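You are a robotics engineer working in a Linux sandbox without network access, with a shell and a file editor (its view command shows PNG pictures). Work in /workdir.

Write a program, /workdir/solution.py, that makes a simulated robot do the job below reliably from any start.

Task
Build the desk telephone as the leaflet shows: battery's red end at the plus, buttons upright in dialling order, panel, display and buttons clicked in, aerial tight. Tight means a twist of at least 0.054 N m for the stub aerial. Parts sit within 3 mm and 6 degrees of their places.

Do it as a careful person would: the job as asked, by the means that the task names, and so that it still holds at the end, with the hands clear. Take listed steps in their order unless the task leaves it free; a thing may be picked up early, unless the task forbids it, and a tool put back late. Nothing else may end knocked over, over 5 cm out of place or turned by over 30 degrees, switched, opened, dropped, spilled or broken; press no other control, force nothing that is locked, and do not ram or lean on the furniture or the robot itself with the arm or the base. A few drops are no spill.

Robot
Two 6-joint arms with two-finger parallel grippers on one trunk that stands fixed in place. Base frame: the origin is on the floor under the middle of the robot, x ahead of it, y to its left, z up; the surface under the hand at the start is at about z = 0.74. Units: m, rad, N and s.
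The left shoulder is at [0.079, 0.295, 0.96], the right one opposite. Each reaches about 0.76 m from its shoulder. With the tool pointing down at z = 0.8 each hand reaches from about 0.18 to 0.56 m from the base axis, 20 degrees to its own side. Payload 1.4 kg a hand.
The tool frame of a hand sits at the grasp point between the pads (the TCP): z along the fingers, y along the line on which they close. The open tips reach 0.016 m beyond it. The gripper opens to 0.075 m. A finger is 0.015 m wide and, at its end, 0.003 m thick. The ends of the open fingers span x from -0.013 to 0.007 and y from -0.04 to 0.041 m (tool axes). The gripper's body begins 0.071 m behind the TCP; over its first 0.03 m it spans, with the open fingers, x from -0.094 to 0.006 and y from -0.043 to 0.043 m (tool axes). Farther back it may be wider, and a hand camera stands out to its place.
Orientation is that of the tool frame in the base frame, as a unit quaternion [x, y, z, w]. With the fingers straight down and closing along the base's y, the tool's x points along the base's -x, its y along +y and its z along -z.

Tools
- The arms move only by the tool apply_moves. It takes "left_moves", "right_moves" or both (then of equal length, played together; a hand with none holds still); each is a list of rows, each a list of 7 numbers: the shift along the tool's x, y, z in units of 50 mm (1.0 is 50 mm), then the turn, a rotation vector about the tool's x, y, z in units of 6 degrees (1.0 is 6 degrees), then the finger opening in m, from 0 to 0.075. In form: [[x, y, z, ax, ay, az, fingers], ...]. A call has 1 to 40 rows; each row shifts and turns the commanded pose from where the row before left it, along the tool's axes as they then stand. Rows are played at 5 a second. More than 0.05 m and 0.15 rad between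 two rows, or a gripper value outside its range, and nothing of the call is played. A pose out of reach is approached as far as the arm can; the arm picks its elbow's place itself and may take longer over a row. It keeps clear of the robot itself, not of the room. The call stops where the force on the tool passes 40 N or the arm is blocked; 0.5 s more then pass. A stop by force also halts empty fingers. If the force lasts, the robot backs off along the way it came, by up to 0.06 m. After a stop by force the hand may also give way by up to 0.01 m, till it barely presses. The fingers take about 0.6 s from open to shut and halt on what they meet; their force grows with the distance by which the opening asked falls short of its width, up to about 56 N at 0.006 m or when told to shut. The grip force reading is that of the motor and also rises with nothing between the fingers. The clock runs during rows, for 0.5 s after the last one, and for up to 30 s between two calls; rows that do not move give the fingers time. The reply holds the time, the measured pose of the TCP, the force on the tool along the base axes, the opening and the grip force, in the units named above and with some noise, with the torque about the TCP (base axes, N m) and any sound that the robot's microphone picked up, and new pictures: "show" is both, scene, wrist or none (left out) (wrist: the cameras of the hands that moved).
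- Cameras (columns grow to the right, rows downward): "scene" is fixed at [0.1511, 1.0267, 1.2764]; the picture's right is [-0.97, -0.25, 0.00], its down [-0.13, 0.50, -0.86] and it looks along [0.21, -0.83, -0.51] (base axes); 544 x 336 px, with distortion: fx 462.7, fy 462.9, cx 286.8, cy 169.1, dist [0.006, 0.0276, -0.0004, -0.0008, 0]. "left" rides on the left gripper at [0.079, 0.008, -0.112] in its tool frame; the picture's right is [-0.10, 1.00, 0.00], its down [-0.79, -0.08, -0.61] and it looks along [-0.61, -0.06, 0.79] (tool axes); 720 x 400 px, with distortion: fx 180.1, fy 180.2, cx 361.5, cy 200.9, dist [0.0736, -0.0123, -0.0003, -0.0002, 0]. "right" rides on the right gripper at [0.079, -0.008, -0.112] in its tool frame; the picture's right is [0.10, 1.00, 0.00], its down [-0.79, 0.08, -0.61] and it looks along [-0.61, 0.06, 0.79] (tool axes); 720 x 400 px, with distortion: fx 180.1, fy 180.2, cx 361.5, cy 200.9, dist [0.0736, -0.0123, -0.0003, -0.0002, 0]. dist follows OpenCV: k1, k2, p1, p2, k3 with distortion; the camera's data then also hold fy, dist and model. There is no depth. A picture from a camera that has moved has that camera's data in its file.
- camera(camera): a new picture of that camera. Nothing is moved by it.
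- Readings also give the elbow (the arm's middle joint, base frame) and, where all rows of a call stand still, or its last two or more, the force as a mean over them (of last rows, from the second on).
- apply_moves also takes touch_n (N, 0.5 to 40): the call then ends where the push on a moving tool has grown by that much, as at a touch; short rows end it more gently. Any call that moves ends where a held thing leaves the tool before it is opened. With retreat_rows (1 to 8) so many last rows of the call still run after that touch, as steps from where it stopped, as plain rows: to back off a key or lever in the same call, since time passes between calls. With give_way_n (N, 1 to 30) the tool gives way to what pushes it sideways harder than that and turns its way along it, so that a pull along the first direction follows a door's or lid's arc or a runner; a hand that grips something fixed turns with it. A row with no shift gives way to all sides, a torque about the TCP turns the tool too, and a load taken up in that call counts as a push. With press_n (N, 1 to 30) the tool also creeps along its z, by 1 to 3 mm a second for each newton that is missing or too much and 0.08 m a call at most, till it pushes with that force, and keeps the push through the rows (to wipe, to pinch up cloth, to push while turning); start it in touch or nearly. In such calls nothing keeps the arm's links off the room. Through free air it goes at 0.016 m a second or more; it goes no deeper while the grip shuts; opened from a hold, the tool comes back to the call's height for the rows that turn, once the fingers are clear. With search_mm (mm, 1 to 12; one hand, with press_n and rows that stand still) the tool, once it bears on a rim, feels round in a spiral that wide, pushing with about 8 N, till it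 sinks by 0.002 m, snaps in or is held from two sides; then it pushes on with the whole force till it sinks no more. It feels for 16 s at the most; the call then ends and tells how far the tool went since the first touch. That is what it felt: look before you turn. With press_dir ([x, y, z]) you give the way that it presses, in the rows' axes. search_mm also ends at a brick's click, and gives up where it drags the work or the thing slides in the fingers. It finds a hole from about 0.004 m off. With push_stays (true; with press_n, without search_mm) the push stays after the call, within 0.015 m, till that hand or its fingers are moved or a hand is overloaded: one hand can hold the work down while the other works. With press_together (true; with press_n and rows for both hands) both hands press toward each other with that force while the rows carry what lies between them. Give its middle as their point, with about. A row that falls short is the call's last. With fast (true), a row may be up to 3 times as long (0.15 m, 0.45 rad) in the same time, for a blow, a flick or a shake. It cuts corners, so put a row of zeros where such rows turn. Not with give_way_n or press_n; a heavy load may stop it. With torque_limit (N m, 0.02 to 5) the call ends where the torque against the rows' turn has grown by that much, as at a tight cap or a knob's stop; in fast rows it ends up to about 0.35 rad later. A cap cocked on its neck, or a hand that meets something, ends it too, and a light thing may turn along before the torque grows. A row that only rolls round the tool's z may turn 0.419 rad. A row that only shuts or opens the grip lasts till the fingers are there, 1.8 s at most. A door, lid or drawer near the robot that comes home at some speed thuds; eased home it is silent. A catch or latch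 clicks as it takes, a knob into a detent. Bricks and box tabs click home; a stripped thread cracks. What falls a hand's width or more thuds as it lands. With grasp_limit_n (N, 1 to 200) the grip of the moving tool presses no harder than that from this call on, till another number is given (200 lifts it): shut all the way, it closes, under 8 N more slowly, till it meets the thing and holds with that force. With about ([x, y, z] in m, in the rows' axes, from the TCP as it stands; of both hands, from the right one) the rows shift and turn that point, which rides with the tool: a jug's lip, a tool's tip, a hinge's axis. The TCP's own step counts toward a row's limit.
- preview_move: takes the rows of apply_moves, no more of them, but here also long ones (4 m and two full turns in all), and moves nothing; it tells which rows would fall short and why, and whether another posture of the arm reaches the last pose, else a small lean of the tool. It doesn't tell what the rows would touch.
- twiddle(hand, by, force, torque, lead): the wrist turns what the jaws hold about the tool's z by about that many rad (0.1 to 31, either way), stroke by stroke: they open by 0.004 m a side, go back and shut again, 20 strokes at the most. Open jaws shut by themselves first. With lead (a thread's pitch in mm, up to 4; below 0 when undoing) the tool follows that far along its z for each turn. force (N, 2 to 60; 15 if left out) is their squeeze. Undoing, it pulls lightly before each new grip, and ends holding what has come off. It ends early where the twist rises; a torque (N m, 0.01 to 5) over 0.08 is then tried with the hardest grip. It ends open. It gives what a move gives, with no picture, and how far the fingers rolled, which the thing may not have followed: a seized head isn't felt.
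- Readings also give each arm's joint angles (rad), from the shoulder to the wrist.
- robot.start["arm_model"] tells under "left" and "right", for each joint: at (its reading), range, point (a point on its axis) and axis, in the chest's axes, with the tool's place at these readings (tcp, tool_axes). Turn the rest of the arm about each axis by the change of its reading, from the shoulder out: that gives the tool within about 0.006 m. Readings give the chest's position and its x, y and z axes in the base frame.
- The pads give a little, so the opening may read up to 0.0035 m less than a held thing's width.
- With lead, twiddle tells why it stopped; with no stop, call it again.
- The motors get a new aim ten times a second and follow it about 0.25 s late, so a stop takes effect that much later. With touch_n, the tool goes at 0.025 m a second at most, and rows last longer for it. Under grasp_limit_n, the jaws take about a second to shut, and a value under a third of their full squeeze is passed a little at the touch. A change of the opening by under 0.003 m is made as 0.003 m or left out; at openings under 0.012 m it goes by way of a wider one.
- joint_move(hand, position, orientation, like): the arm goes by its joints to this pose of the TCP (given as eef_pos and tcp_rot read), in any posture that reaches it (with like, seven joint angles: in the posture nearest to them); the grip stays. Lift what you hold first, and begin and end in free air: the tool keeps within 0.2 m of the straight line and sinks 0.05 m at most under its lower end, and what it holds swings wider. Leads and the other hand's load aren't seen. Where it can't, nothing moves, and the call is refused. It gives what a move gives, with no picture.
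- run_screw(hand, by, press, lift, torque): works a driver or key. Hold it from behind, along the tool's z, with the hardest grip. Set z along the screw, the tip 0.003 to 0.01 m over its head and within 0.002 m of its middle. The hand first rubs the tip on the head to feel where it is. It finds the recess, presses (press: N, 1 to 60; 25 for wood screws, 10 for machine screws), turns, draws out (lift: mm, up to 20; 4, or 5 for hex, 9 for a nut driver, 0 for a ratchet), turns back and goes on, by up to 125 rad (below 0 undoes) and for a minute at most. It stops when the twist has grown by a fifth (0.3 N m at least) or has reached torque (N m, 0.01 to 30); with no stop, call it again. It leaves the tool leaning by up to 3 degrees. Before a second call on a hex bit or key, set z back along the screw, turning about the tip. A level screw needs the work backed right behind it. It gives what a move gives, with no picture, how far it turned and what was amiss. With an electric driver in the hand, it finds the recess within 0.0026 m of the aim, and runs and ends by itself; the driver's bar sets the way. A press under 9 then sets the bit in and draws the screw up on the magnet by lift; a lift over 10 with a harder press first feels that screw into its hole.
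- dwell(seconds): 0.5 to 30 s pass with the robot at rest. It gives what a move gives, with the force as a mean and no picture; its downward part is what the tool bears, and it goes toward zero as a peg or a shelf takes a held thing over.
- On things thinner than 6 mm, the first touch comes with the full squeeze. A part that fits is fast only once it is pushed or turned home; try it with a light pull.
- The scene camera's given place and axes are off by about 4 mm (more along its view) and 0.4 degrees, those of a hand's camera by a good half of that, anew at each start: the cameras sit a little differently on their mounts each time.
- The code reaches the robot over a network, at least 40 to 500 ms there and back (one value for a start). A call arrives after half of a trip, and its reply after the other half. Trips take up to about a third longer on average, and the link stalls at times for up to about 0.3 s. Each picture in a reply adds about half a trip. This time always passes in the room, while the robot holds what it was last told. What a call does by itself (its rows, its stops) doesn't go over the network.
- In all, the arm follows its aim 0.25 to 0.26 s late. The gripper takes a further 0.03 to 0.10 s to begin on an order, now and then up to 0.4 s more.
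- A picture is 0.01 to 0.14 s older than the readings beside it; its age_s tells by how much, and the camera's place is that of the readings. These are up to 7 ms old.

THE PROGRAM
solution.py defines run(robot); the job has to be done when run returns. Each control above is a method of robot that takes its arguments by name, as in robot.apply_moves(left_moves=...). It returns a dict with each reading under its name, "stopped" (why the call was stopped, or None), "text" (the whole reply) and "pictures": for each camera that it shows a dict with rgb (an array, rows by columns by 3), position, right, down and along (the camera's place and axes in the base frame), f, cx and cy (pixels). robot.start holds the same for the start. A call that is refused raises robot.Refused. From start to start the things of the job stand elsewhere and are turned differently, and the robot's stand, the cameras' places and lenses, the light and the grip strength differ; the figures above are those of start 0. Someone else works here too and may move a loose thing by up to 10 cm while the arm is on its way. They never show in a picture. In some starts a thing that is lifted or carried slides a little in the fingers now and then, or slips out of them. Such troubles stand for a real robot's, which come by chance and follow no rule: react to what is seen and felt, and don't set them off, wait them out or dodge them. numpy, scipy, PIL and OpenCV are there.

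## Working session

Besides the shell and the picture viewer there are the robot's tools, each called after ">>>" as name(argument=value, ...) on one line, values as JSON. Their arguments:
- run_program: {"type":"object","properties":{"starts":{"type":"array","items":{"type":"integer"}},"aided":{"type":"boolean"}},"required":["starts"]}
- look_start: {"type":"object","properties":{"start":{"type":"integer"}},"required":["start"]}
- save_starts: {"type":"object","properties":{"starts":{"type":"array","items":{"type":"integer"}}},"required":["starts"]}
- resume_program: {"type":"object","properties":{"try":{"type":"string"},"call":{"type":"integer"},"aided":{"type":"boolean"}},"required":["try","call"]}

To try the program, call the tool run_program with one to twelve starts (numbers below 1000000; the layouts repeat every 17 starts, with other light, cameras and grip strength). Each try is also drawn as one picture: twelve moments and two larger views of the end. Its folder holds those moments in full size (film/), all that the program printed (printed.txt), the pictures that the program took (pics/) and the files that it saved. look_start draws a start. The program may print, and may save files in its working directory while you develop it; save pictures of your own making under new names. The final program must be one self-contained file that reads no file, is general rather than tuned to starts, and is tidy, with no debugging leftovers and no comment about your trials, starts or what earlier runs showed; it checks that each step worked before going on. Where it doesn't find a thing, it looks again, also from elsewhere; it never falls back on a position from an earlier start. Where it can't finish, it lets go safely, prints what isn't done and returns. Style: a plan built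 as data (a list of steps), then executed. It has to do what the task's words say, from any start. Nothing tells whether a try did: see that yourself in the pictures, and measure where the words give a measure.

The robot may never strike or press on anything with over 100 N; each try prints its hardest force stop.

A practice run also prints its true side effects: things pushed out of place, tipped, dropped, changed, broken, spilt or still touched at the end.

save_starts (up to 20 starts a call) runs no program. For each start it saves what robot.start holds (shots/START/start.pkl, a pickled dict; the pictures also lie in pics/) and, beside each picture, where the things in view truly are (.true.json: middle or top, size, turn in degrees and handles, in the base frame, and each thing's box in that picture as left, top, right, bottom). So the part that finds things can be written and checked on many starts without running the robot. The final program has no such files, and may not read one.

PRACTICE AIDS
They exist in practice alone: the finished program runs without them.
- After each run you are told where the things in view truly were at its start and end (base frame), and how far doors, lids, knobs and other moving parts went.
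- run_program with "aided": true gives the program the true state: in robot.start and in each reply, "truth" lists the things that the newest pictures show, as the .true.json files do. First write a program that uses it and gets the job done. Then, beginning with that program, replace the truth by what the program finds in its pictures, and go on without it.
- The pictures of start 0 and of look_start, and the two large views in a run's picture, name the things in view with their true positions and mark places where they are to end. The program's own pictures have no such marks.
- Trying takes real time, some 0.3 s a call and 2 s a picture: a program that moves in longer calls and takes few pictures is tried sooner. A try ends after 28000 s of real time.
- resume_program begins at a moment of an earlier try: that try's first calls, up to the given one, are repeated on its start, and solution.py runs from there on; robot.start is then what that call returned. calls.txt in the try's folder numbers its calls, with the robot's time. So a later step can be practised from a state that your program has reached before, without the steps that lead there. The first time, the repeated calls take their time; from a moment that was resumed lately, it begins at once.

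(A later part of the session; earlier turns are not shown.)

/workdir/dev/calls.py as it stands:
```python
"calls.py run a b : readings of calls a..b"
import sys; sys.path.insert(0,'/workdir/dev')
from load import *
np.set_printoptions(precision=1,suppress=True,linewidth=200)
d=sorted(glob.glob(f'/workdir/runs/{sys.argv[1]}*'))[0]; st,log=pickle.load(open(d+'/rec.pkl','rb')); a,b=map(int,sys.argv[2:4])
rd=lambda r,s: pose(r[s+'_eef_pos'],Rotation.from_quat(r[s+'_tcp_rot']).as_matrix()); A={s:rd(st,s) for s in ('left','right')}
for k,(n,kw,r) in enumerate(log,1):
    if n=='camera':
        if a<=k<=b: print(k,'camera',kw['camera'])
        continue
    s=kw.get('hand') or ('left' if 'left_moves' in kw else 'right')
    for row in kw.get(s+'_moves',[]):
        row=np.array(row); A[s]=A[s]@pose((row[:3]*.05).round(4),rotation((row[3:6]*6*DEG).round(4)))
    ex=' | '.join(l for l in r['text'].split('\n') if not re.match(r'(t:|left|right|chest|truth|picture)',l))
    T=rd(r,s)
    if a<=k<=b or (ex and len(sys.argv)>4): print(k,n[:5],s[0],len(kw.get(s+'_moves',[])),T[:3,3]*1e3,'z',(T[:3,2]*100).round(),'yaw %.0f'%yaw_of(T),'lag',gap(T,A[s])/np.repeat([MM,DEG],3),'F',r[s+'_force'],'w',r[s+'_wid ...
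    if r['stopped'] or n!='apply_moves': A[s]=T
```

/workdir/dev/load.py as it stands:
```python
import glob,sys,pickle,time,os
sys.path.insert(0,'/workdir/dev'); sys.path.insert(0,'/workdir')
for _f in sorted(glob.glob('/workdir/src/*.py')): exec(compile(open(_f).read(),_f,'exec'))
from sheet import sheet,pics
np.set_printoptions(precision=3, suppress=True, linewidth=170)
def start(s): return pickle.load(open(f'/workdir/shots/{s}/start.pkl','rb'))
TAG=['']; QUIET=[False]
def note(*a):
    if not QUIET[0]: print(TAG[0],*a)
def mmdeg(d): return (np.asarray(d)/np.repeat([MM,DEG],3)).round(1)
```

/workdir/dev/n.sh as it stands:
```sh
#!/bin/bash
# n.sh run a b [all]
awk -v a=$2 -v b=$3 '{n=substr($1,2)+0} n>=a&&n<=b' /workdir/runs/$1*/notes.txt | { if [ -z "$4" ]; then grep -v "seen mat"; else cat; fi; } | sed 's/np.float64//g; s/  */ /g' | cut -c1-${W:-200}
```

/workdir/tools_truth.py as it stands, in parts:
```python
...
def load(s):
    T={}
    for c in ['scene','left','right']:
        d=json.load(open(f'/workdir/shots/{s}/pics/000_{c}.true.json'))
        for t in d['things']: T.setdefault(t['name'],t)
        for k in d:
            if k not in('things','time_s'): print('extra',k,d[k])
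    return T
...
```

View /workdir/runs/032_start104/film.png

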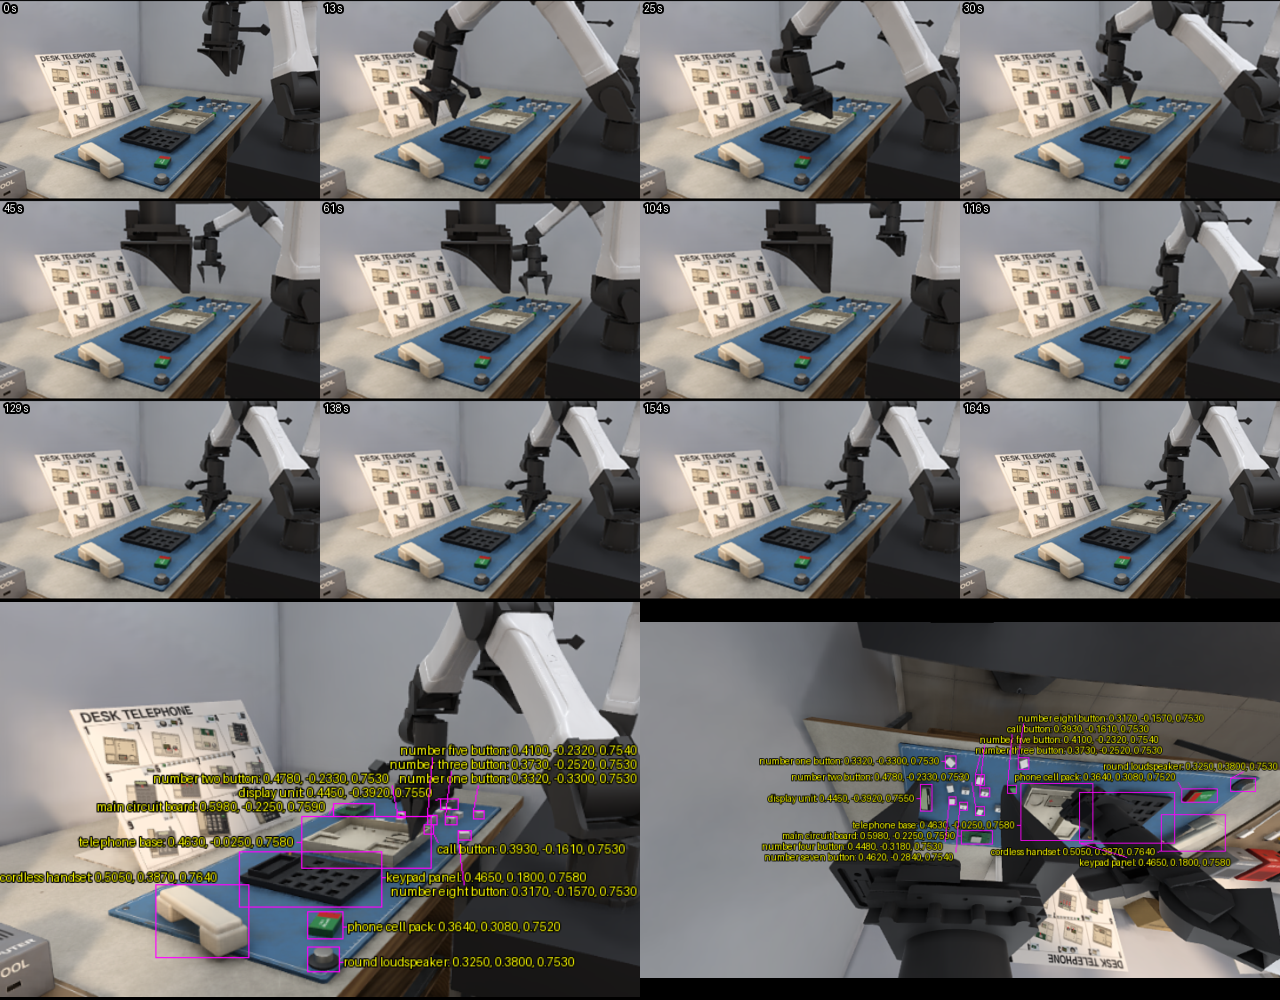

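```bash
cd /workdir; for s in 103 106 107; do echo == $s; dev/n.sh 032_start$s 33 48 | cut -c1-140; (cd dev; python calls.py 032_start$s 36 45| cut -c1-150); done; grep -l "take base" runs/0*/notes.txt
```

```text
== 103
#33 take base left lean 0 sup 0.73 [-0.1 -0.3 0.3 -0.1 0.1 -0. ]
#37 grip [-0.2 0.1 0.1 -0.2 -0.3 0. ] w 2.5 sup 0.71 [ 0.1 0.1 0.3 0.2 0. -0.1] sz 0.52
#40 held 0.48 -> 0.72 [-0.3 -0.1 0.8 0.5 -0. 0.1]
#42 put z 0.5 -1.12 tilt 1
#45 lies 0.71 [-0. -0. -0. -0. -0. -0.]
#45 hop speaker 0.00 None [0 0]
#47 take speaker left lean 0 sup 0.73 [-0.2 -0.4 -0. -0.4 -0.1 0.2]
36 apply l 4 [428.7  87.1 771.2] z [  -5.    1. -100.] yaw 90 lag [-0.6 -1.2  1.8 -0.6  0.1  0.4] F [-4.3, 3.0, 3.1] w 0.0025 
37 apply l 1 [428.8  87.  771.2] z [  -5.    1. -100.] yaw 90 lag [-0.5 -1.3  1.8 -0.5  0.2  0.4] F [-4.3, 2.4, 2.9] w 0.0025 
38 apply l 1 [426.5  84.5 789.8] z [  -6.    0. -100.] yaw 90 lag [-2.3 -2.5 -6.5 -0.7  0.7  0. ] F [1.1, 0.3, -4.9] w 0.0025 
39 apply l 13 [414.8 134.7 789.4] z [  -9.    1. -100.] yaw 46 lag [-9.1  0.4 -0.8 -0.   2.2  0.4] F [-0.6, -0.4, -2.4] w 0.0027 
40 apply l 1 [415.  134.6 789.3] z [  -9.    1. -100.] yaw 46 lag [-8.9  0.3 -0.9 -0.1  2.1  0.4] F [-2.1, 0.6, -2.8] w 0.0027 
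41 apply l 3 [424.9 133.2 775.3] z [  -5.    1. -100.] yaw 45 lag [-9.  -0.1 -0.9 -0.5  2.3  0.2] F [-1.7, -0.1, -2.4] w 0.0027 
42 apply l 3 [425.4 133.3 771.5] z [  -5.    1. -100.] yaw 45 lag [-8.5  0.  -0.2 -0.4  2.2  0.2] F [-0.2, -0.8, -2.5] w 0.0025 
43 apply l 3 [432.2 132.1 771.8] z [  -2.    1. -100.] yaw 45 lag [-1.7 -1.2  0.1 -0.4  0.5  0.2] F [-1.0, -0.1, 0.3] w 0.0158 
44 apply l 1 [436.9 128.  808. ] z [  -0.   -1. -100.] yaw 45 lag [ 4.7 -4.1 -2.4 -0.6 -0.9 -0.1] F [-0.3, 0.1, -1.6] w 0.0158 
45 apply l 1 [432.6 130.8 808.3] z [  -2.    0. -100.] yaw 45 lag [ 0.4 -1.3 -2.1 -0.   0.1 -0.1] F [0.6, -0.4, -1.8] w 0.0158 
== 106
#35 grip [ 0.3 0.3 0.6 0.1 -0.6 0. ] w 2.7 sup 0.76 [ 0.2 0.2 0.7 -0.4 -0. 0.2] sz 0.52
#38 held 0.48 -> 0.77 [ 0. 0.1 0.7 -0.4 0. 0. ]
#40 put z -0.3 -0.96 tilt 1
#43 lies 0.78 [-0. 0. 0. 0. 0. -0.]
#43 hop speaker 0.08 None [0 0]
#46 take speaker left lean 9 sup 0.86 [-0.2 0.1 -0. 0.1 0.3 2.7]
36 apply r 1 [374.  -74.  792.7] z [ -3.  16. -99.] yaw -90 lag [-2.6 -1.4 -5.4 -0.3  0.7 -0. ] F [0.4, -0.1, -4.2] w 0.0027 
37 apply r 17 [422.4 -12.9 797.4] z [ 12.   6. -99.] yaw -165 lag [-3.4  3.4  1.2  1.1  1.3  0. ] F [-1.7, -0.4, -2.2] w 0.0027 
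38 apply r 1 [422.3 -12.8 797.3] z [ 12.   6. -99.] yaw -165 lag [-3.5  3.5  1.1  1.1  1.3  0. ] F [-1.4, -1.2, -1.4] w 0.0027 
39 apply r 3 [425.4 -16.8 781.4] z [ 14.   3. -99.] yaw -165 lag [-3.8  3.6  1.1  1.1  1.5  0. ] F [-0.1, -1.0, -1.5] w 0.0027 
40 apply r 3 [425.1 -16.8 777.6] z [ 14.   3. -99.] yaw -165 lag [-4.   3.5  1.3  1.1  1.5  0. ] F [-0.8, -0.2, -1.2] w 0.0027 
41 apply r 3 [426.9 -20.1 776.2] z [ 15.   2. -99.] yaw -165 lag [-2.2  0.2 -0.1  0.2  0.8 -0.2] F [0.4, 0.5, 0.0] w 0.0156 
42 apply r 1 [430.4 -17.6 807.1] z [ 17.   3. -99.] yaw -166 lag [ 3.4  2.8 -3.4  0.7 -0.8 -0. ] F [0.2, 0.4, -1.5] w 0.0156 
43 apply r 1 [427.2 -20.2 807.5] z [ 15.   2. -99.] yaw -165 lag [ 0.2  0.2 -3.   0.   0.  -0.1] F [0.4, 1.3, -1.2] w 0.0156 
44 apply r 13 [ 240.9 -315.6 1001.2] z [  -3.   -2. -100.] yaw 179 lag [ 1.2 -0.3 -0.1 -0.7 -0.1 -0.7] F [2.4, 0.3, 1.4] w 0.0156 
45 apply l 15 [303.6  51.  800.4] z [ 10.   3. -99.] yaw 177 lag [-0.9  0.7  0.8 -0.3  0.4 -0.2] F [0.7, 0.1, 0.7] w 0.0337 
== 107
#33 take base left lean 1 sup 0.78 [ 0.3 -0.1 -0.3 -0. -0.1 0.1]
#37 grip [ 0.3 0.2 -1.3 -0.1 0.1 -0.1] w 2.7 sup 0.80 [ 0. 0. 0. 0. -0. 0.] sz 0.51
#40 held 0.58 -> 0.80 [-0.1 0.1 0.4 -0.3 0. -0. ]
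#42 put z 0.6 -0.89 tilt 0
#45 lies 0.83 [-0. 0. -0. 0. -0. -0.]
#45 hop speaker 0.00 None [0 0]
#47 take speaker left lean 0 sup 0.83 [ 0.1 -0.3 0. -0.5 -0.5 1.4]
36 apply l 4 [493.5 172.2 769.9] z [   1.    1. -100.] yaw 179 lag [-0.5  1.2  2.   0.3 -0.1 -0.6] F [6.7, -2.3, 4.5] w 0.0027 
37 apply l 1 [493.5 172.2 769.9] z [   1.    1. -100.] yaw 179 lag [-0.5  1.2  2.   0.3 -0.1 -0.6] F [6.5, -1.7, 3.2] w 0.0027 
38 apply l 1 [497.2 172.2 787.8] z [   2.    2. -100.] yaw 178 lag [ 3.9 -0.1 -7.1  0.5 -0.8 -0.1] F [0.9, -0.6, -4.6] w 0.0027 
39 apply l 19 [426.4  60.4 792.2] z [   4.    0. -100.] yaw 91 lag [ 4.  -2.8  0.4 -0.4 -1.2  0.5] F [-2.9, 2.9, -3.1] w 0.0027 
40 apply l 1 [426.5  60.3 792.2] z [   4.    0. -100.] yaw 91 lag [ 4.1 -2.9  0.4 -0.4 -1.2  0.5] F [-2.6, 2.1, -0.9] w 0.0027 
41 apply l 3 [422.3  61.9 777.4] z [   2.    1. -100.] yaw 90 lag [ 5.3 -3.9  0.8 -0.5 -1.3  0.4] F [-0.5, -0.9, -1.6] w 0.0027 
42 apply l 3 [421.8  62.4 773.4] z [   1.    1. -100.] yaw 90 lag [ 4.7 -3.3  1.5 -0.4 -1.2  0.4] F [-0.3, 0.4, 0.1] w 0.0027 
43 apply l 3 [418.5  65.2 772.8] z [  -0.    2. -100.] yaw 90 lag [ 1.4 -0.5  0.9  0.2 -0.3  0.4] F [-1.2, 0.1, 0.3] w 0.0159 
44 apply l 1 [419.1  64.5 808.3] z [   1.    1. -100.] yaw 90 lag [ 0.5 -1.2 -4.8 -0.4 -0.7 -0.1] F [0.7, -0.7, -0.8] w 0.0159 
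45 apply l 1 [416.4  66.5 809.8] z [  -0.    2. -100.] yaw 90 lag [-2.2  0.8 -3.3  0.2  0.  -0.1] F [-0.4, -0.1, -2.3] w 0.0159 
runs/015_start0/notes.txt
runs/015_start17/notes.txt
runs/015_start34/notes.txt
runs/016_start0/notes.txt
runs/016_start17/notes.txt
runs/016_start34/notes.txt
runs/019_start54/notes.txt
runs/019_start59/notes.txt
runs/020_start54/notes.txt
runs/020_start59/notes.txt
runs/032_start103/notes.txt
runs/032_start104/notes.txt
runs/032_start105/notes.txt
runs/032_start106/notes.txt
runs/032_start107/notes.txt
```

```bash
cd /workdir; dev/n.sh 032_start105 31 60 all
```

```text
#33 seen mat 0.42 [ 0. -1.] cam [ 0.5 -0.6 1.1 0. 0.2 -0.2] base:14 pane:65 1:65 2:67 call:59 4:65 8:57 9:53 *:49 [1.2 0.8 0.3]
#33 take base left lean 20 sup 0.15 [ 1.5 1. -0.3 -0. 0.1 0.5]
#33 TROUBLE set the base in place the base is not where it was
#35 bench 473 now inf best [0.35 0.55 0.75]
#35 choice 2 [0.46 0.11] 180 1.11 1.31 ((3.9656835126354575), np.int64(2))
#35 choice 27 [0.48 0.08] -165 2.3 2.5 ((3.9656835126354575), np.int64(2))
#35 choice 32 [0.48 0.1 ] 90 2.7 2.9 ((3.9656835126354575), np.int64(2))
#35 choice 58 [0.49 0.07] 135 3.06 3.26 ((3.9656835126354575), np.int64(2))
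#35 choice 63 [0.49 0.07] -135 3.21 3.41 ((3.9656835126354575), np.int64(2))
#35 choice 24 [0.48 0.08] 105 3.61 3.81 ((3.9656835126354575), np.int64(2))
#35 choice 59 [0.49 0.07] 150 3.64 3.84 ((3.9656835126354575), np.int64(2))
#37 seen mat 0.42 [ 0. -1.] cam [-0.2 -0.4 -0.3 -0. -0. -0.1] base:14 pane:67 1:67 2:69 call:59 4:66 8:58 9:54 *:48 [ 0.3 -0.1 0.3]
#37 take base left lean 20 sup 0.14 [0.2 0.1 0. 0.2 0.2 0.1]
#37 TROUBLE set the base in place the base is not where it was
#39 bench 473 now inf best [0.16 0.32 0.5 ]
#39 choice 2 [0.46 0.11] 180 0.92 1.12 ((3.561402344347115), np.int64(2))
#39 choice 1 [0.46 0.11] 0 1.87 2.42 ((3.561402344347115), np.int64(2))
#39 choice 27 [0.48 0.08] -165 1.91 2.11 ((3.561402344347115), np.int64(2))
#39 choice 32 [0.48 0.1 ] 90 2.14 2.34 ((3.561402344347115), np.int64(2))
#39 choice 25 [0.48 0.08] 165 2.2 2.4 ((3.561402344347115), np.int64(2))
#39 choice 58 [0.49 0.07] 135 2.54 2.74 ((3.561402344347115), np.int64(2))
#39 choice 63 [0.49 0.07] -135 2.83 3.03 ((3.561402344347115), np.int64(2))
#39 choice 24 [0.48 0.08] 105 2.95 3.15 ((3.561402344347115), np.int64(2))
#39 choice 59 [0.49 0.07] 150 3.45 3.65 ((3.561402344347115), np.int64(2))
#41 seen mat 0.42 [ 0. -1.] cam [ 0.2 -0.1 0.4 0. 0. 0. ] base:14 pane:67 1:65 2:66 call:64 4:66 8:57 9:55 *:50 [1.2 1. 0.3]
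#41 take base left lean 20 sup 0.15 [ 1.5 1.1 -0.2 0.1 0.1 0.7]
#41 TROUBLE set the base in place the base is not where it was
#43 bench 473 now inf best [0.15 0.32 0.5 ]
#43 choice 2 [0.46 0.11] 180 0.92 1.12 ((3.5598976539536054), np.int64(2))
#43 choice 1 [0.46 0.11] 0 1.87 2.42 ((3.5598976539536054), np.int64(2))
#43 choice 27 [0.48 0.08] -165 1.91 2.11 ((3.5598976539536054), np.int64(2))
#43 choice 32 [0.48 0.1 ] 90 2.13 2.34 ((3.5598976539536054), np.int64(2))
#43 choice 25 [0.48 0.08] 165 2.2 2.4 ((3.5598976539536054), np.int64(2))
#43 choice 58 [0.49 0.07] 135 2.53 2.74 ((3.5598976539536054), np.int64(2))
#43 choice 63 [0.49 0.07] -135 2.83 3.03 ((3.5598976539536054), np.int64(2))
#43 choice 24 [0.48 0.08] 105 2.94 3.14 ((3.5598976539536054), np.int64(2))
#43 choice 59 [0.49 0.07] 150 3.45 3.65 ((3.5598976539536054), np.int64(2))
#45 seen mat 0.42 [ 0. -1.] cam [-0.2 -0.1 -0.2 -0. -0.1 0. ] base:14 pane:65 1:63 2:68 call:62 4:66 8:57 9:54 *:51 [0.5 0.8 0.1]
#45 take base left lean 20 sup 0.15 [ 1.1 1.1 -0.2 0.1 0.1 0.5]
#45 TROUBLE set the base in place the base is not where it was
#47 bench 473 now 3.36 best [0.05 0.21 0.28]
#47 choice 2 [0.46 0.11] 180 0.81 0.97 ((3.4044490837538954), np.int64(2))
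#47 choice 1 [0.46 0.11] 0 1.37 1.86 ((3.4044490837538954), np.int64(2))
#47 choice 27 [0.48 0.08] -165 1.61 1.76 ((3.4044490837538954), np.int64(2))
#47 choice 32 [0.48 0.1 ] 90 1.74 1.95 ((3.4044490837538954), np.int64(2))
#47 choice 25 [0.48 0.08] 165 1.94 2.09 ((3.4044490837538954), np.int64(2))
#47 choice 58 [0.49 0.07] 135 1.99 2.15 ((3.4044490837538954), np.int64(2))
#47 choice 63 [0.49 0.07] -135 2.45 2.6 ((3.4044490837538954), np.int64(2))
#47 choice 24 [0.48 0.08] 105 2.5 2.7 ((3.4044490837538954), np.int64(2))
#47 choice 59 [0.49 0.07] 150 3.18 3.34 ((3.4044490837538954), np.int64(2))
#47 choice 0 [0.51 0.08] 158 3.36 3.36 ((3.4044490837538954), np.int64(2))
#49 seen mat 0.41 [ 1. -2.] cam [-2.2 1.3 -0.1 0.1 -0.1 0. ] base:7 pane:67 [ 0.3 -0.2 -0.5]
#49 take base left lean 11 sup 0.10 [-1.4 1.1 -0.3 0.2 -0.3 0.5]
#49 TROUBLE set the base in place the base is not where it was
#51 bench 473 now 3.36 best [0.06 0.21 0.28]
#51 choice 2 [0.46 0.11] 180 0.82 0.98 ((3.419682333751715), np.int64(2))
#51 choice 1 [0.46 0.11] 0 1.38 1.88 ((3.419682333751715), np.int64(2))
#51 choice 27 [0.48 0.08] -165 1.63 1.79 ((3.419682333751715), np.int64(2))
#51 choice 32 [0.48 0.1 ] 90 1.77 1.98 ((3.419682333751715), np.int64(2))
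#51 choice 25 [0.48 0.08] 165 1.94 2.09 ((3.419682333751715), np.int64(2))
#51 choice 58 [0.49 0.07] 135 2.02 2.18 ((3.419682333751715), np.int64(2))
#51 choice 63 [0.49 0.07] -135 2.47 2.64 ((3.419682333751715), np.int64(2))
#51 choice 24 [0.48 0.08] 105 2.53 2.73 ((3.419682333751715), np.int64(2))
#51 choice 59 [0.49 0.07] 150 3.25 3.4 ((3.419682333751715), np.int64(2))
#51 choice 0 [0.51 0.08] 158 3.36 3.36 ((3.419682333751715), np.int64(2))
#53 seen mat 0.41 [ 1. -2.] cam [-1.5 1.4 0.5 -0. 0. 0.1] base:9 pane:66 [ 0.5 0.2 -0.4]
#53 take base left lean 10 sup 0.10 [-1.9 0.7 -0.2 0.2 -0.2 0.1]
#53 TROUBLE set the base in place the base is not where it was
```

```bash
cd /workdir; python - <<'E'
import pickle
for s,a,b in ((104,35,40),(103,36,39)):
    st,L=pickle.load(open(f'runs/032_start{s}/rec.pkl','rb'))
    for k in range(a,b+1):
        r=L[k-1][2]; print(s,k,r['t'],r['left_width'],r['left_grip_force'],r.get('heard'),r['left_wrist_torque'])
E
grep -n "TROUBLE" runs/032_start107/notes.txt | cut -c1-150; n=$(grep "TROUBLE fit button 2" runs/032_start107/notes.txt | head -1 | cut -d' ' -f1 | tr -d '#'); dev/n.sh 032_start107 $((n-12)) $((n+75)) | cut -c1-170; cd dev; python calls.py 032_start107 $((n-4)) $((n+2)) | cut -c1-220
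```

```text
104 35 113.3 0.0156 0.0 None [0.01, 0.02, 0.01]
104 36 114.9 0.0027 52.0 None [-0.34, -0.19, 0.0]
104 37 115.8 0.0027 52.3 None [-0.36, -0.17, 0.03]
104 38 117.0 0.0042 0.2 None [-0.04, 0.03, 0.01]
104 39 118.4 0.0 36.2 None [-0.01, -0.02, -0.01]
104 40 119.2 0.0 36.7 None [-0.04, -0.02, 0.0]
103 36 124.5 0.0025 59.9 None [-0.21, -0.01, 0.11]
103 37 125.7 0.0025 59.7 None [-0.21, -0.03, 0.07]
103 38 127.2 0.0025 59.2 None [-0.09, 0.28, 0.03]
103 39 130.7 0.0027 60.5 None [0.11, 0.32, 0.06]
256:#261 TROUBLE fit button 2 the right arm was held up: stopped in row 5 (right hand): the held thing left the tool; the commanded pose is now the me
748:#913 TROUBLE lay the handset in its cradle the fingers missed the handset
786:#974 TROUBLE lay the handset in its cradle can't find the handset
797:#988 TROUBLE lay the handset in its cradle the left arm was held up: out of reach
833:#1046 TROUBLE lay the handset in its cradle can't find the handset
870:#1105 TROUBLE lay the handset in its cradle can't find the handset
906:#1165 TROUBLE lay the handset in its cradle can't find the handset
#249 press 4.7 [2.21, 1.97, 4.44] [349.4 83. 797.2] heard: snap
#250 held 0.73 -> 0.75 [ 0.2 0. 0.2 0. 0.9 -0. ]
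#250 sight off [ 1.1 -0. -1.4 0.2 -0.1 -0.7] push 4.83
#253 done button 1 0.97 [-0.5 -0.1 -0.2 -0.8 0.2 -0.7] ['snap']
#253 hop button 2 0.01 None [108. 94.]
#255 take button 2 right lean 2 sup 0.92 [ 0.6 0.2 -0.1 -0.3 -1.2 -0.5]
#259 grip [-0.6 0.7 0.5 0.3 0.2 0.1] w 18.9 sup 0.85 [ 0.2 0. 0.1 0. -0.2 -0. ] sz 0.30
#261 TROUBLE fit button 2 the right arm was held up: stopped in row 5 (right hand): the held thing left the tool; the commanded pose is now the measured one
#269 button 2 0.67/0.79
#271 study button 2 [0. 0.] 6 seen
#271 hop button 2 0.01 None [12. 12.]
#273 take button 2 right lean 1 sup 0.92 [ 0.3 -0. -0.1 -0.3 -0.6 -1.7]
#277 grip [ 0.6 0.6 0.4 0.3 -0.5 -0.2] w 18.9 sup 0.84 [ 0.1 0. 0.1 0. -0.1 0. ] sz 0.28
#280 held 0.86 -> 0.88 [-0.4 0. 0.3 0. -0.9 -0. ]
#280 sight off [-0.7 -0.7 24.6 -0.4 -0.5 0.7] push 0.75
#282 held 0.88 -> 0.90 [-0.4 0. 0.3 0. -0.9 -0. ]
#282 sight off [-0.3 0.1 12.9 -0.1 0.1 -0.3] push 0.82
#285 settled in 3 [ 0.2 -0.2 0.5 0. -0.1 -0.4]
#286 kin [-0. 0.8 2.5 0.1 0. -0.4] 
#287 press 1.5 [1.44, 1.4, 2.79] [350.8 49.5 799.5] 
#288 press 3.0 [-0.22, -0.82, 4.07] [351. 49.4 799. ] 
#289 press 4.5 [-1.2, -2.12, 4.77] [350.8 50.1 797.8] heard: snap
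#290 held 0.72 -> 0.73 [ 0.4 -0. 0.1 0. 1. -0. ]
#290 sight off [ 0.7 -0. -0.7 0.2 -0.1 -0.5] push 5.49
#294 done button 2 0.98 [-0.4 0. -0.2 -0.2 -0.2 -0.2] ['snap']
#294 hop button 3 2.38 58 [89. 23.]
#296 take button 3 right lean 32 sup 0.96 [-0.3 0.1 -0. 0.1 -0. 3.1]
#300 grip [ 0.9 -0. 0.9 -0.1 0.2 -0.7] w 18.9 sup 0.83 [ 0.1 0.1 0.1 -0. 0. -0. ] sz 0.40
#303 held 0.58 -> 0.58 [-0. 0. -0.2 -0. 0.2 0. ]
#303 wide 0.76 [ -9.5 -0.1 9.8 0. -20.7 0. ]
#305 put z -0.1 1.72 tilt 1
#308 lies 0.48 [ 0.4 0.9 0. 0.9 -0.4 -2. ]
#310 check button 3 0.05 [ 0.35 0.92 -0.02]
#316 button 3 0.69/0.78 0.23/0.22 0.20/0.24 0.18/0.24
#318 study button 3 [0. 0.] 6 seen
#318 hop button 3 0.02 None [12. 12.]
#320 take button 3 right lean 2 sup 0.94 [ 0.3 -0.8 -0. -1.2 -0.8 -0.1]
#324 grip [-0.4 -0.5 1.2 0.4 -0.8 -0.4] w 18.9 sup 0.85 [ 0.1 0. 0.1 0. -0.1 -0. ] sz 0.34
#327 held 0.87 -> 0.89 [-0.4 0. 0.2 0. -0.8 -0. ]
#327 sight off [ 1.9 -1.3 25.7 -0.2 -0.2 -0.5] push 0.8
#329 held 0.88 -> 0.91 [-0.4 0. 0.1 0. -0.9 -0.1]
#329 sight off [ 1.3 0.1 11.9 0. -0.4 -0. ] push 1.81
#331 settled in 2 [-0.4 -0.4 -0.2 0. -0.2 0.1]
#332 kin [-0.1 0.4 3.7 0.1 -0.4 0.1] 
#333 press 1.5 [1.3, -0.02, 7.02] [351. 18.3 801.9] 
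#334 held 0.86 -> 0.90 [-0.5 0. 0.2 0. -1.1 -0. ]
#334 sight off [ 0.1 0.4 3.7 0.2 -0.4 0.1] push 6.79
#335 press 4.0 [1.02, 0.39, 6.32] [351.8 18.2 797.2] heard: snap
257 apply r 8 [ 407.3 -139.1  771.1] z [   8.   -1. -100.] yaw -176 lag [-1.1  2.2  2.1  0.6  0.4 -0.4] F [-0.8, -0.4, 2.7] w 0.0321 
258 apply r 4 [ 407.2 -139.1  771. ] z [   8.   -1. -100.] yaw -175 lag [-1.2  2.2  2.   0.6  0.4 -0.3] F [-0.3, -0.6, 2.6] w 0.0189 
259 apply r 1 [ 407.2 -139.1  771. ] z [   8.   -1. -100.] yaw -175 lag [-1.2  2.2  2.   0.6  0.4 -0.3] F [-0.7, -1.6, 3.8] w 0.0189 
260 apply r 1 [ 408.3 -138.1  792.3] z [   9.   -1. -100.] yaw -175 lag [ 1.1  1.3 -4.   0.2 -0.4  0. ] F [0.4, -1.0, -2.0] w 0.0189 
261 apply r 13 [402.4 -74.6 846.2] z [   8.    1. -100.] yaw -176 lag [  57.4 -139.2   20.8   -1.    -3.1    2.9] F [-0.5, 0.7, 0.0] w 0.0 stopped in row 5 (right hand): the held thing left the tool; the commanded pose i
262 apply r 3 [402.4 -74.6 846.3] z [   8.    1. -100.] yaw -176 lag [0.  0.  0.1 0.  0.  0. ] F [-0.7, -0.9, -0.1] w 0.0081 
263 apply r 1 [408.3 -71.8 882.7] z [  10.    2. -100.] yaw -176 lag [ 5.9  3.3 -3.8  0.6 -1.1 -0.1] F [0.8, 0.5, -0.7] w 0.0081 
```

```bash
cd /workdir; grep -h "stroke" runs/032_start107/notes.txt | cut -c1-120; dev/n.sh 032_start107 903 925 all | cut -c1-170; cd dev; python calls.py 032_start107 906 917 | cut -c1-200; cat pv.py
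```

```text
#816   strokes right 90 0.555059407834687
#825    stroke [-0.3 -2.1 -1.1] 1.55 0.0123 0.01 [2.2, 2.2, 4.9] None []
#832    stroke [2.2 1.3 3.5] 1.55 0.0123 0.04 [-0.8, -2.2, 1.1] None []
#840    stroke [1.9 1.4 3.3] 1.55 0.0123 0.05 [0.1, -1.2, 2.7] None []
#847    stroke [1.  2.6 2. ] 1.54 0.0123 0.08 [-5.0, -4.5, 1.1] None []
#852    stroke [1.2 0.7 1. ] 1.54 0.0123 0.04 [-2.1, -1.7, 0.4] None []
#859    stroke [3.2 3.8 3.2] 0.29 0.012 -0.03 [2.6, 2.8, 1.2] stopped in row 9 (right hand): the torque grew by the amou
#867    stroke [2.8 1.3 3.3] 1.54 0.012 0.08 [-2.0, -3.5, 1.5] None []
#873    stroke [1.3 2.6 3. ] 1.55 0.012 0.07 [-4.6, -3.6, 1.2] None []
#879    stroke [1.1 2.4 2.7] 1.54 0.012 0.02 [-3.6, -4.0, 3.7] None []
#885    stroke [1.6 2.3 2.7] 1.54 0.012 0.04 [-3.8, -5.4, 2.8] None []
#891    stroke [1.4 1.5 3.2] 1.55 0.012 0.03 [-3.2, -1.9, 3.5] None []
#897    stroke [1.9 1.6 2.3] 1.54 0.012 0.02 [-6.6, -5.6, 0.6] None []
#904    stroke [1.5 3.  3.3] 0.10 0.012 -0.06 [4.0, 3.4, 2.7] stopped in row 4 (right hand): the torque grew by the amou
#904 stroke [1.5 3. 3.3] 0.10 0.012 -0.06 [4.0, 3.4, 2.7] stopped in row 4 (right hand): the torque grew by the amount asked; the commanded pose is now the measured one [
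#906 hop handset 0.00 None [0 0]
#909 seen mat 0.86 [0. 0.] cam [-0.5 0.4 0.3 -0. 0.1 0.1] hand:70 [0. 0. 0.]
#909 take handset left lean 1 sup 0.71 [-0.2 0.1 -0.1 0.3 0. 0. ]
#913 TROUBLE lay the handset in its cradle the fingers missed the handset
#917 seen mat 0.69 [1. 0.] cam [-0.2 -0.1 0.2 0.1 -0. 0. ] base:72 hand:19 [-0. -0.9 0. ]
#917 check handset 0.00 [ 4.94 1.2 -0.22]
#919 seen mat 0.90 [0. 0.] cam [ 0.2 -1.3 0.6 0.1 0. -0.2] [ 0.1 0.2 -0. ]
#921 seen mat 0.72 [0. 0.] cam [-0.4 -0. 0.5 0.1 0.1 0.2] base:70 [ 0. -0.3 0. ]
#923 seen mat 0.56 [0. 0.] cam [ 0.2 0.1 -0.5 -0. -0.1 -0.2] None
#923 handset 0.15/0.19 0.14/0.23 0.13/0.21 0.11/0.21
#925 seen mat 0.82 [0. 0.] cam [-0.3 -0.4 0.3 0.2 -0.1 0.1] base:79 [0.1 0.2 0. ]
#925 handset 0.11/0.14 0.11/0.13 0.11/0.24 0.10/0.13
906 apply r 2 [412.9  -0.8 888. ] z [   5.    3. -100.] yaw -35 lag [ 1.9  2.6 -3.8  0.6 -0.5  0.1] F [0.8, 1.2, -0.9] w 0.0312 
907 apply r 23 [ 254.6 -308.3 1000.6] z [   3.   -3. -100.] yaw -178 lag [ 4.5 -2.1 -0.1  0.  -0.1  1.3] F [1.6, -0.1, 1.0] w 0.0312 
908 apply l 12 [262.4 361.4 817.6] z [  -2.    2. -100.] yaw -86 lag [-1.8  2.8 -1.6  0.5  0.7 -1.6] F [1.6, 0.9, -0.6] w 0.0501 
909 apply l 1 [262.5 361.4 817.6] z [  -2.    2. -100.] yaw -86 lag [-1.7  2.8 -1.6  0.5  0.7 -1.6] F [0.9, 1.9, -1.8] w 0.0501 
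910 apply l 3 [268.3 357.4 794.4] z [   1.    1. -100.] yaw -84 lag [ 1.8  2.   1.5  0.1 -0.3 -1.6] F [-0.3, 0.6, 3.6] w 0.0501 
911 apply l 8 [270.3 358.2 779.6] z [   3.    1. -100.] yaw -83 lag [ 7.6  2.  -0.2  0.  -1.5 -1. ] F [0.6, -0.5, 2.0] w 0.0501 
912 apply l 8 [264.  358.1 781.5] z [  -1.    2. -100.] yaw -84 lag [ 6.8  1.9  0.  -0.3 -1.5 -0.9] F [1.0, 0.5, 1.6] w 0.0501 
913 apply l 4 [259.8 358.5 780.5] z [  -3.    2. -100.] yaw -84 lag [ 2.6  2.3 -1.   0.2 -0.2 -0.9] F [-0.4, 0.3, 1.1] w 0.0156 
914 apply l 3 [258.9 358.4 780.6] z [  -4.    2. -100.] yaw -84 lag [ 1.7  2.2 -0.9  0.1 -0.1 -0.9] F [-0.4, -0.5, -0.2] w 0.0234 
915 apply l 1 [264.9 362.4 817.1] z [  -1.    3. -100.] yaw -84 lag [ 5.9  3.9 -3.8  0.7 -1.5 -0.3] F [-0.3, -0.7, -0.2] w 0.0234 
916 apply l 21 [267.8 370.9 810.9] z [  -1.    3. -100.] yaw 150 lag [-0.2  1.1 -1.   0.4  0.3 -0.1] F [-2.7, -0.4, 1.1] w 0.0747 heard: thud, thud
917 apply l 1 [267.9 371.  811. ] z [  -1.    3. -100.] yaw 150 lag [-0.1  1.2 -0.9  0.4  0.3 -0.1] F [-2.3, 0.7, -0.2] w 0.0747 
"pv.py run cols zoom x0,y0,w,h n n n ... : crops of a run's pictures by call number (turned upright); dN = overlay"
import sys,glob,cv2,numpy as np,pickle
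sys.path.insert(0,'/workdir/dev'); from sheet import sheet
def files(d):
    fs=[f for f in sorted(glob.glob(f'{d}/pics/*.png'),key=lambda f:int(f.split('/')[-1].split('_')[0])) if not f.split('/')[-1].startswith('000_')]
    ns=[k for k,c in enumerate(pickle.load(open(d+'/rec.pkl','rb'))[1],1) for _ in c[2]['pictures']]
    return dict(zip(ns,fs))
if __name__=='__main__':
    run,cols,z=sys.argv[1],int(sys.argv[2]),float(sys.argv[3]); x,y,w,h=map(int,sys.argv[4].split(',')); ims=[]
    d=glob.glob(f'/workdir/runs/{run}*')[0]; F=files(d)
    for n in sys.argv[5:]:
        if n[0]=='d':
            im=cv2.imread(glob.glob(f'{d}/dbg_{int(n[1:]):04d}.jpg')[0])[...,::-1]; im=cv2.resize(im[2*y:2*(y+h),2*x:2*(x+w)],None,fx=z/2,fy=z/2,interpolation=cv2.INTER_AREA if z<2 else cv2.INTER_CUBIC)
        else:
            im=cv2.imread(F[int(n)])[...,::-1]
            if 'scene' not in F[int(n)]: im=im[::-1,::-1]
            im=cv2.resize(im[y:y+h,x:x+w],None,fx=z,fy=z,interpolation=cv2.INTER_CUBIC)
        ims.append((255*(im/255.)**.75).astype(np.uint8))
    sheet(ims,cols,'/tmp/a.png',sys.argv[5:])
```

```bash
cd /workdir/dev; python pv.py 032_start107 2 1 0,0,720,400 909 917; python - <<'E'
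import pickle,numpy as np
st,L=pickle.load(open('/workdir/runs/032_start107/rec.pkl','rb'))
for k in range(908,916):
    n,kw,r=L[k-1]; print(k,r['left_joint angles'],np.round(np.array(kw['left_moves'])[:,:3].sum(0)*50,1), r['left_force'])
print(st['arm_model']['left']['range'])
E
```

```text
908 [-0.463, 0.061, 0.0, 2.461, 0.63, 1.602, 1.185] [ 57.8 -64.2 179.5] [1.6, 0.9, -0.6]
909 [-0.463, 0.061, 0.0, 2.461, 0.63, 1.602, 1.187] [0. 0. 0.] [0.9, 1.9, -1.8]
910 [-0.456, 0.131, 0.0, 2.513, 0.485, 1.578, 1.22] [ 3.9 -2.2 26.2] [-0.3, 0.6, 3.6]
911 [-0.464, 0.182, 0.0, 2.543, 0.387, 1.566, 1.22] [-1.2  3.7 13.1] [0.6, -0.5, 2.0]
912 [-0.459, 0.18, 0.0, 2.529, 0.435, 1.59, 1.222] [-0.6  5.1 -1.7] [1.0, 0.5, 1.6]
913 [-0.457, 0.183, 0.0, 2.529, 0.449, 1.606, 1.222] [0. 0. 0.] [-0.4, 0.3, 1.1]
914 [-0.459, 0.183, 0.0, 2.529, 0.452, 1.606, 1.222] [0. 0. 0.] [-0.4, -0.5, -0.2]
915 [-0.459, 0.052, 0.0, 2.471, 0.611, 1.607, 1.215] [ -3.   -0.7 -39.4] [-0.3, -0.7, -0.2]
[[-2.58309, 3.01942], [-1.53589, 2.05949], [0.0, 0.0], [0.03491, 3.05433], [-1.53589, 1.53589], [0.03491, 3.10669], [-2.05949, 2.05949]]
```

View /tmp/a.png

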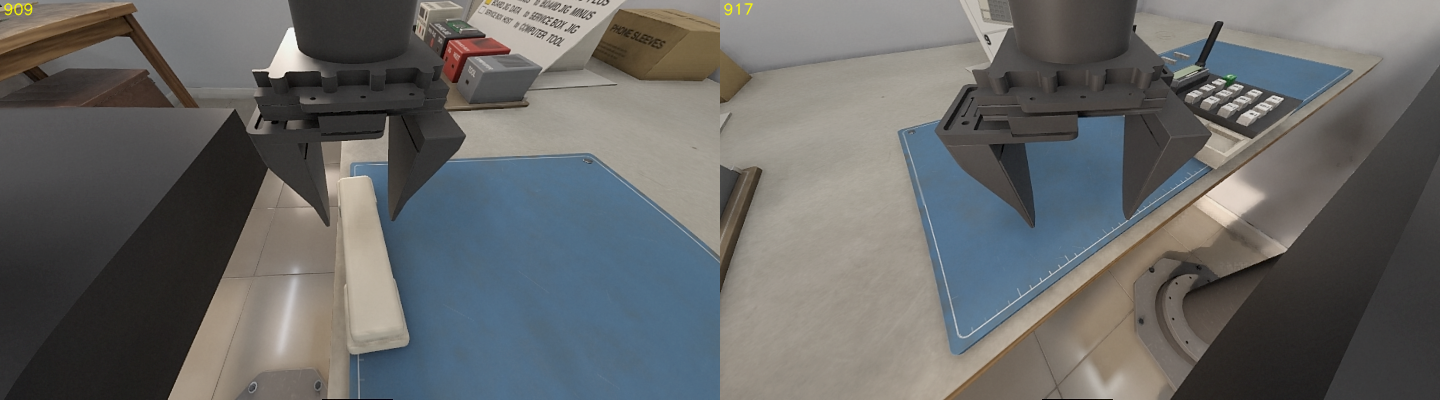

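```bash
cd /workdir; grep -n "TROUBLE\|MEND" runs/032_start10[2368]/notes.txt | cut -c1-150; grep "strokes" runs/032_start103/notes.txt; n=$(grep "TROUBLE fit the display" runs/032_start106/notes.txt | head -1 | cut -d' ' -f1 | tr -d '#'); dev/n.sh 032_start106 $((n-52)) $((n+50)) | cut -c1-150
```

```text
runs/032_start102/notes.txt:72:#53 TROUBLE fit the speaker the left hand came down on something
runs/032_start102/notes.txt:346:#400 TROUBLE fit button 3 the button 3 is not where it was
runs/032_start103/notes.txt:291:#302    MEND [ -9.   -3.  -38.4  -1.4   4.5  -2.3]
runs/032_start103/notes.txt:294:#306    MEND [12.9  4.2 -9.5  0.8 -2.6  0.2]
runs/032_start103/notes.txt:674:#771    MEND [-32.1 -17.3  -0.4  -5.2   8.5   0.6]
runs/032_start103/notes.txt:676:#771 TROUBLE screw the aerial tight the right arm can't reach there
runs/032_start103/notes.txt:678:#773    MEND [25.6 16.2 13.6 -0.6  0.4  0.7]
runs/032_start103/notes.txt:680:#773 TROUBLE screw the aerial tight the right arm can't reach there
runs/032_start103/notes.txt:682:#775    MEND [11.3  4.6  6.1 -0.2  0.1  0.2]
runs/032_start103/notes.txt:684:#775 TROUBLE screw the aerial tight the right arm can't reach there
runs/032_start103/notes.txt:687:#777 TROUBLE screw the aerial tight the right arm can't reach there
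runs/032_start103/notes.txt:689:#779    MEND [15.2  7.5 -0.6 -0.1 -0.2  0.2]
runs/032_start103/notes.txt:691:#779 TROUBLE screw the aerial tight the right arm can't reach there
runs/032_start103/notes.txt:694:#781 TROUBLE screw the aerial tight the right arm can't reach there
runs/032_start106/notes.txt:217:#229 TROUBLE fit the display the display does not click in
runs/032_start106/notes.txt:251:#263 TROUBLE fit the display the display has not stayed in its seat
runs/032_start106/notes.txt:646:#692 TROUBLE fit button # the button # does not go in
#769   strokes right 60 1.0446778599328541
#771   strokes right 60 1.136101861541019
#773   strokes right 60 0.945066550102424
#775   strokes right 60 0.9449805517830259
#777   strokes right 60 0.8556666817817438
#779   strokes right 60 0.8504093045442485
#177 lies 0.83 [ 0.1 0.3 -0.5 0.1 0.1 0.1]
#177 hop display 0.11 None [0 0]
#179 take display right lean 1 sup 0.82 [-0. 0.1 -0. 0.1 -0. -0. ]
#183 grip [0.6 0.3 0.1 0.1 0.2 0.3] w 30.9 sup 0.76 [-0.1 -0. 0. 0.1 -0. 0.3] sz 0.32
#186 held 0.73 -> 0.74 [-0.4 -0. -0.2 0.1 -0.9 0.1]
#186 sight off [ 0.4 0.4 23. 0.3 0.4 -0.8] push -2.0
#188 held 0.73 -> 0.81 [ 1.1 0.1 0.7 0. 2.3 -0.2]
#188 sight off [-1.5 -0.8 16.5 -0. 0.2 0.1] push -0.88
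#191 settled in 3 [-0.5 -0.3 -0.4 0.1 -0.2 0.3]
#192 kin [-1.2 0.1 7. 0.1 -0.2 0.4] 
#193 held 0.66 -> 0.80 [ 1.5 0.1 0.5 0.1 4.1 -0.2]
#193 sight off [-1.9 -0.3 7.7 -1. 3.6 0.6] push 6.02
#194 press 4.0 [0.64, 0.0, 6.42] [ 457.4 -156.8 811.2] 
#195 press 8.0 [3.8, 1.1, 12.17] [ 457.2 -156.7 808.7] 
#196 press 11.9 [4.5, 1.25, 17.04] [ 457.4 -156.6 808.1] 
#197 press 14.3 [-1.0, -0.69, 18.79] [ 457.1 -156.8 807.7] 
#198 press 16.0 [1.36, -0.13, 21.35] [ 456.9 -156.8 807.4] 
#199 press 17.5 [1.82, 0.34, 23.58] [ 456.1 -156.9 806.6] 
#203 done display 0.72 [ 1.5 1.5 -1.2 0.2 -0. -1.1] []
#209 press 4.0 [3.92, 1.15, 15.62] [ 458.2 -156.5 816.8] 
#210 press 8.0 [4.24, 1.4, 20.98] [ 458. -156.8 816. ] 
#211 press 10.3 [0.42, 0.01, 21.54] [ 458. -156.8 815.7] 
#212 press 12.5 [2.05, 0.7, 24.61] [ 456.5 -157.3 814.2] 
#213 press 14.0 [4.1, 1.48, 27.09] [ 456.1 -157.3 813.8] 
#219 press 4.0 [3.91, 1.18, 14.8] [ 457.8 -156.9 816.1] 
#220 press 8.0 [1.56, 0.23, 19.1] [ 457.4 -156.6 815.3] 
#221 press 12.0 [1.26, 0.08, 23.89] [ 456.8 -157.2 814.4] 
#222 press 15.7 [2.69, 0.63, 27.66] [ 455.7 -157.7 813.1] 
#223 press 18.1 [3.69, 1.02, 29.84] [ 455. -157.7 812.3] 
#224 press 19.9 [1.77, 0.32, 29.61] [ 454. -157.9 809.5] 
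#225 press 21.7 [2.58, 0.36, 30.51] [ 454. -158.3 808.9] 
#226 press 23.2 [2.97, 0.35, 31.14] [ 453.7 -157.9 808.7] 
#227 press 24.7 [4.52, 0.93, 33.44] [ 453.7 -158.2 808.5] 
#228 press 26.2 [5.81, 1.48, 36.74] [ 453.3 -157.7 807.8] 
#229 TROUBLE fit the display the display does not click in
#231 hop display 0.31 None [0 0]
#233 take display right lean 0 sup 0.72 [-0.3 -0.2 0.1 0. -0.3 0. ]
#237 grip [ 0.7 0.9 0.8 0. 0. -0.3] w 30.9 sup 0.64 [ 0.1 0.9 0. -0.1 0.1 0.3] sz 0.27
#240 held 0.65 -> 0.67 [ 0. 0. -0. 0. 0.7 0.2]
#240 sight off [-0.4 0.3 28.2 0.1 0.1 -0.7] push 0.79
#242 held 0.61 -> 0.69 [ 1.4 0.2 0.9 -0. 3.2 -0. ]
#242 sight off [ 0.3 0.1 13.8 0.1 0.2 -0.1] push 0.69
#242 settled in 0 [ 0.3 0.1 0.8 0.1 0.2 -0.1]
#243 kin [0.1 0.4 5.2 0.2 0.1 0. ] 
#244 press 1.7 [-0.6, -0.24, 1.21] [ 460. -156.1 810.7] 
#245 press 3.3 [-0.28, 0.11, 1.17] [ 460. -155.9 808.9] 
#246 press 4.9 [1.44, 0.57, 2.57] [ 459.7 -156.4 808.3] 
#247 press 6.4 [-1.2, -0.58, 3.36] [ 459.6 -156. 807.8] 
#248 press 7.9 [-0.82, -0.48, 3.29] [ 460. -156.1 806.3] 
#249 press 9.4 [-0.32, 0.14, 5.91] [ 460.1 -156.6 805.4] 
#250 held 0.61 -> 0.71 [ 1.4 0.3 1. -0. 3. 0. ]
#250 sight off [ 0.3 1.1 -1. 0.3 0.1 -0.4] push 6.1
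#251 press 4.0 [1.23, 0.79, 11.55] [ 459.7 -156.5 804.5] 
#252 press 8.0 [4.73, 1.36, 17.86] [ 459.4 -156.2 803.6] 
#253 press 10.0 [4.17, 1.41, 20.88] [ 459.5 -156.8 803.2] 
#254 press 11.5 [-0.07, -0.14, 21.86] [ 459.2 -155.8 803. ] 
#255 press 13.0 [-0.54, -0.59, 23.31] [ 459.2 -156. 802.8] 
#259 done display 0.76 [-2.8 -0.1 -0.6 -0.4 -1. -0.9] []
#261 done display 0.61 [-3.9 -0.3 1.2 -0.6 0.4 -0.5] []
#263 done display 0.58 [-4. 0.2 1.3 1.4 1.5 -0.7] []
#263 TROUBLE fit the display the display has not stayed in its seat
#265 hop display 0.00 None [0 0]
#267 take display right lean 2 sup 0.74 [-0.4 -0.5 0.4 0. -0. 0.4]
#271 grip [ 0.9 0.2 -0.4 0.1 -0.5 -0.3] w 30.9 sup 0.57 [ 0.5 -0. -0.1 0.1 0.1 -0.4] sz 0.27
#274 held 0.53 -> 0.73 [ 1.9 0.1 -3.1 0.2 3.5 0.4]
#274 sight off [-3.1 -1.3 26.4 -0.5 4.1 -0.5] push -0.32
#276 held 0.74 -> 0.75 [ 0.3 -0.1 -0.4 0.2 0.3 0.1]
#276 sight off [-1.5 -1. 14.7 -0.2 0.4 -0.2] push -0.99
#278 settled in 2 [ 0.4 0.3 0.6 -0. -0.1 -0.3]
#279 kin [-1.9 -0.6 3.8 -0.2 0.2 -0.3] 
```

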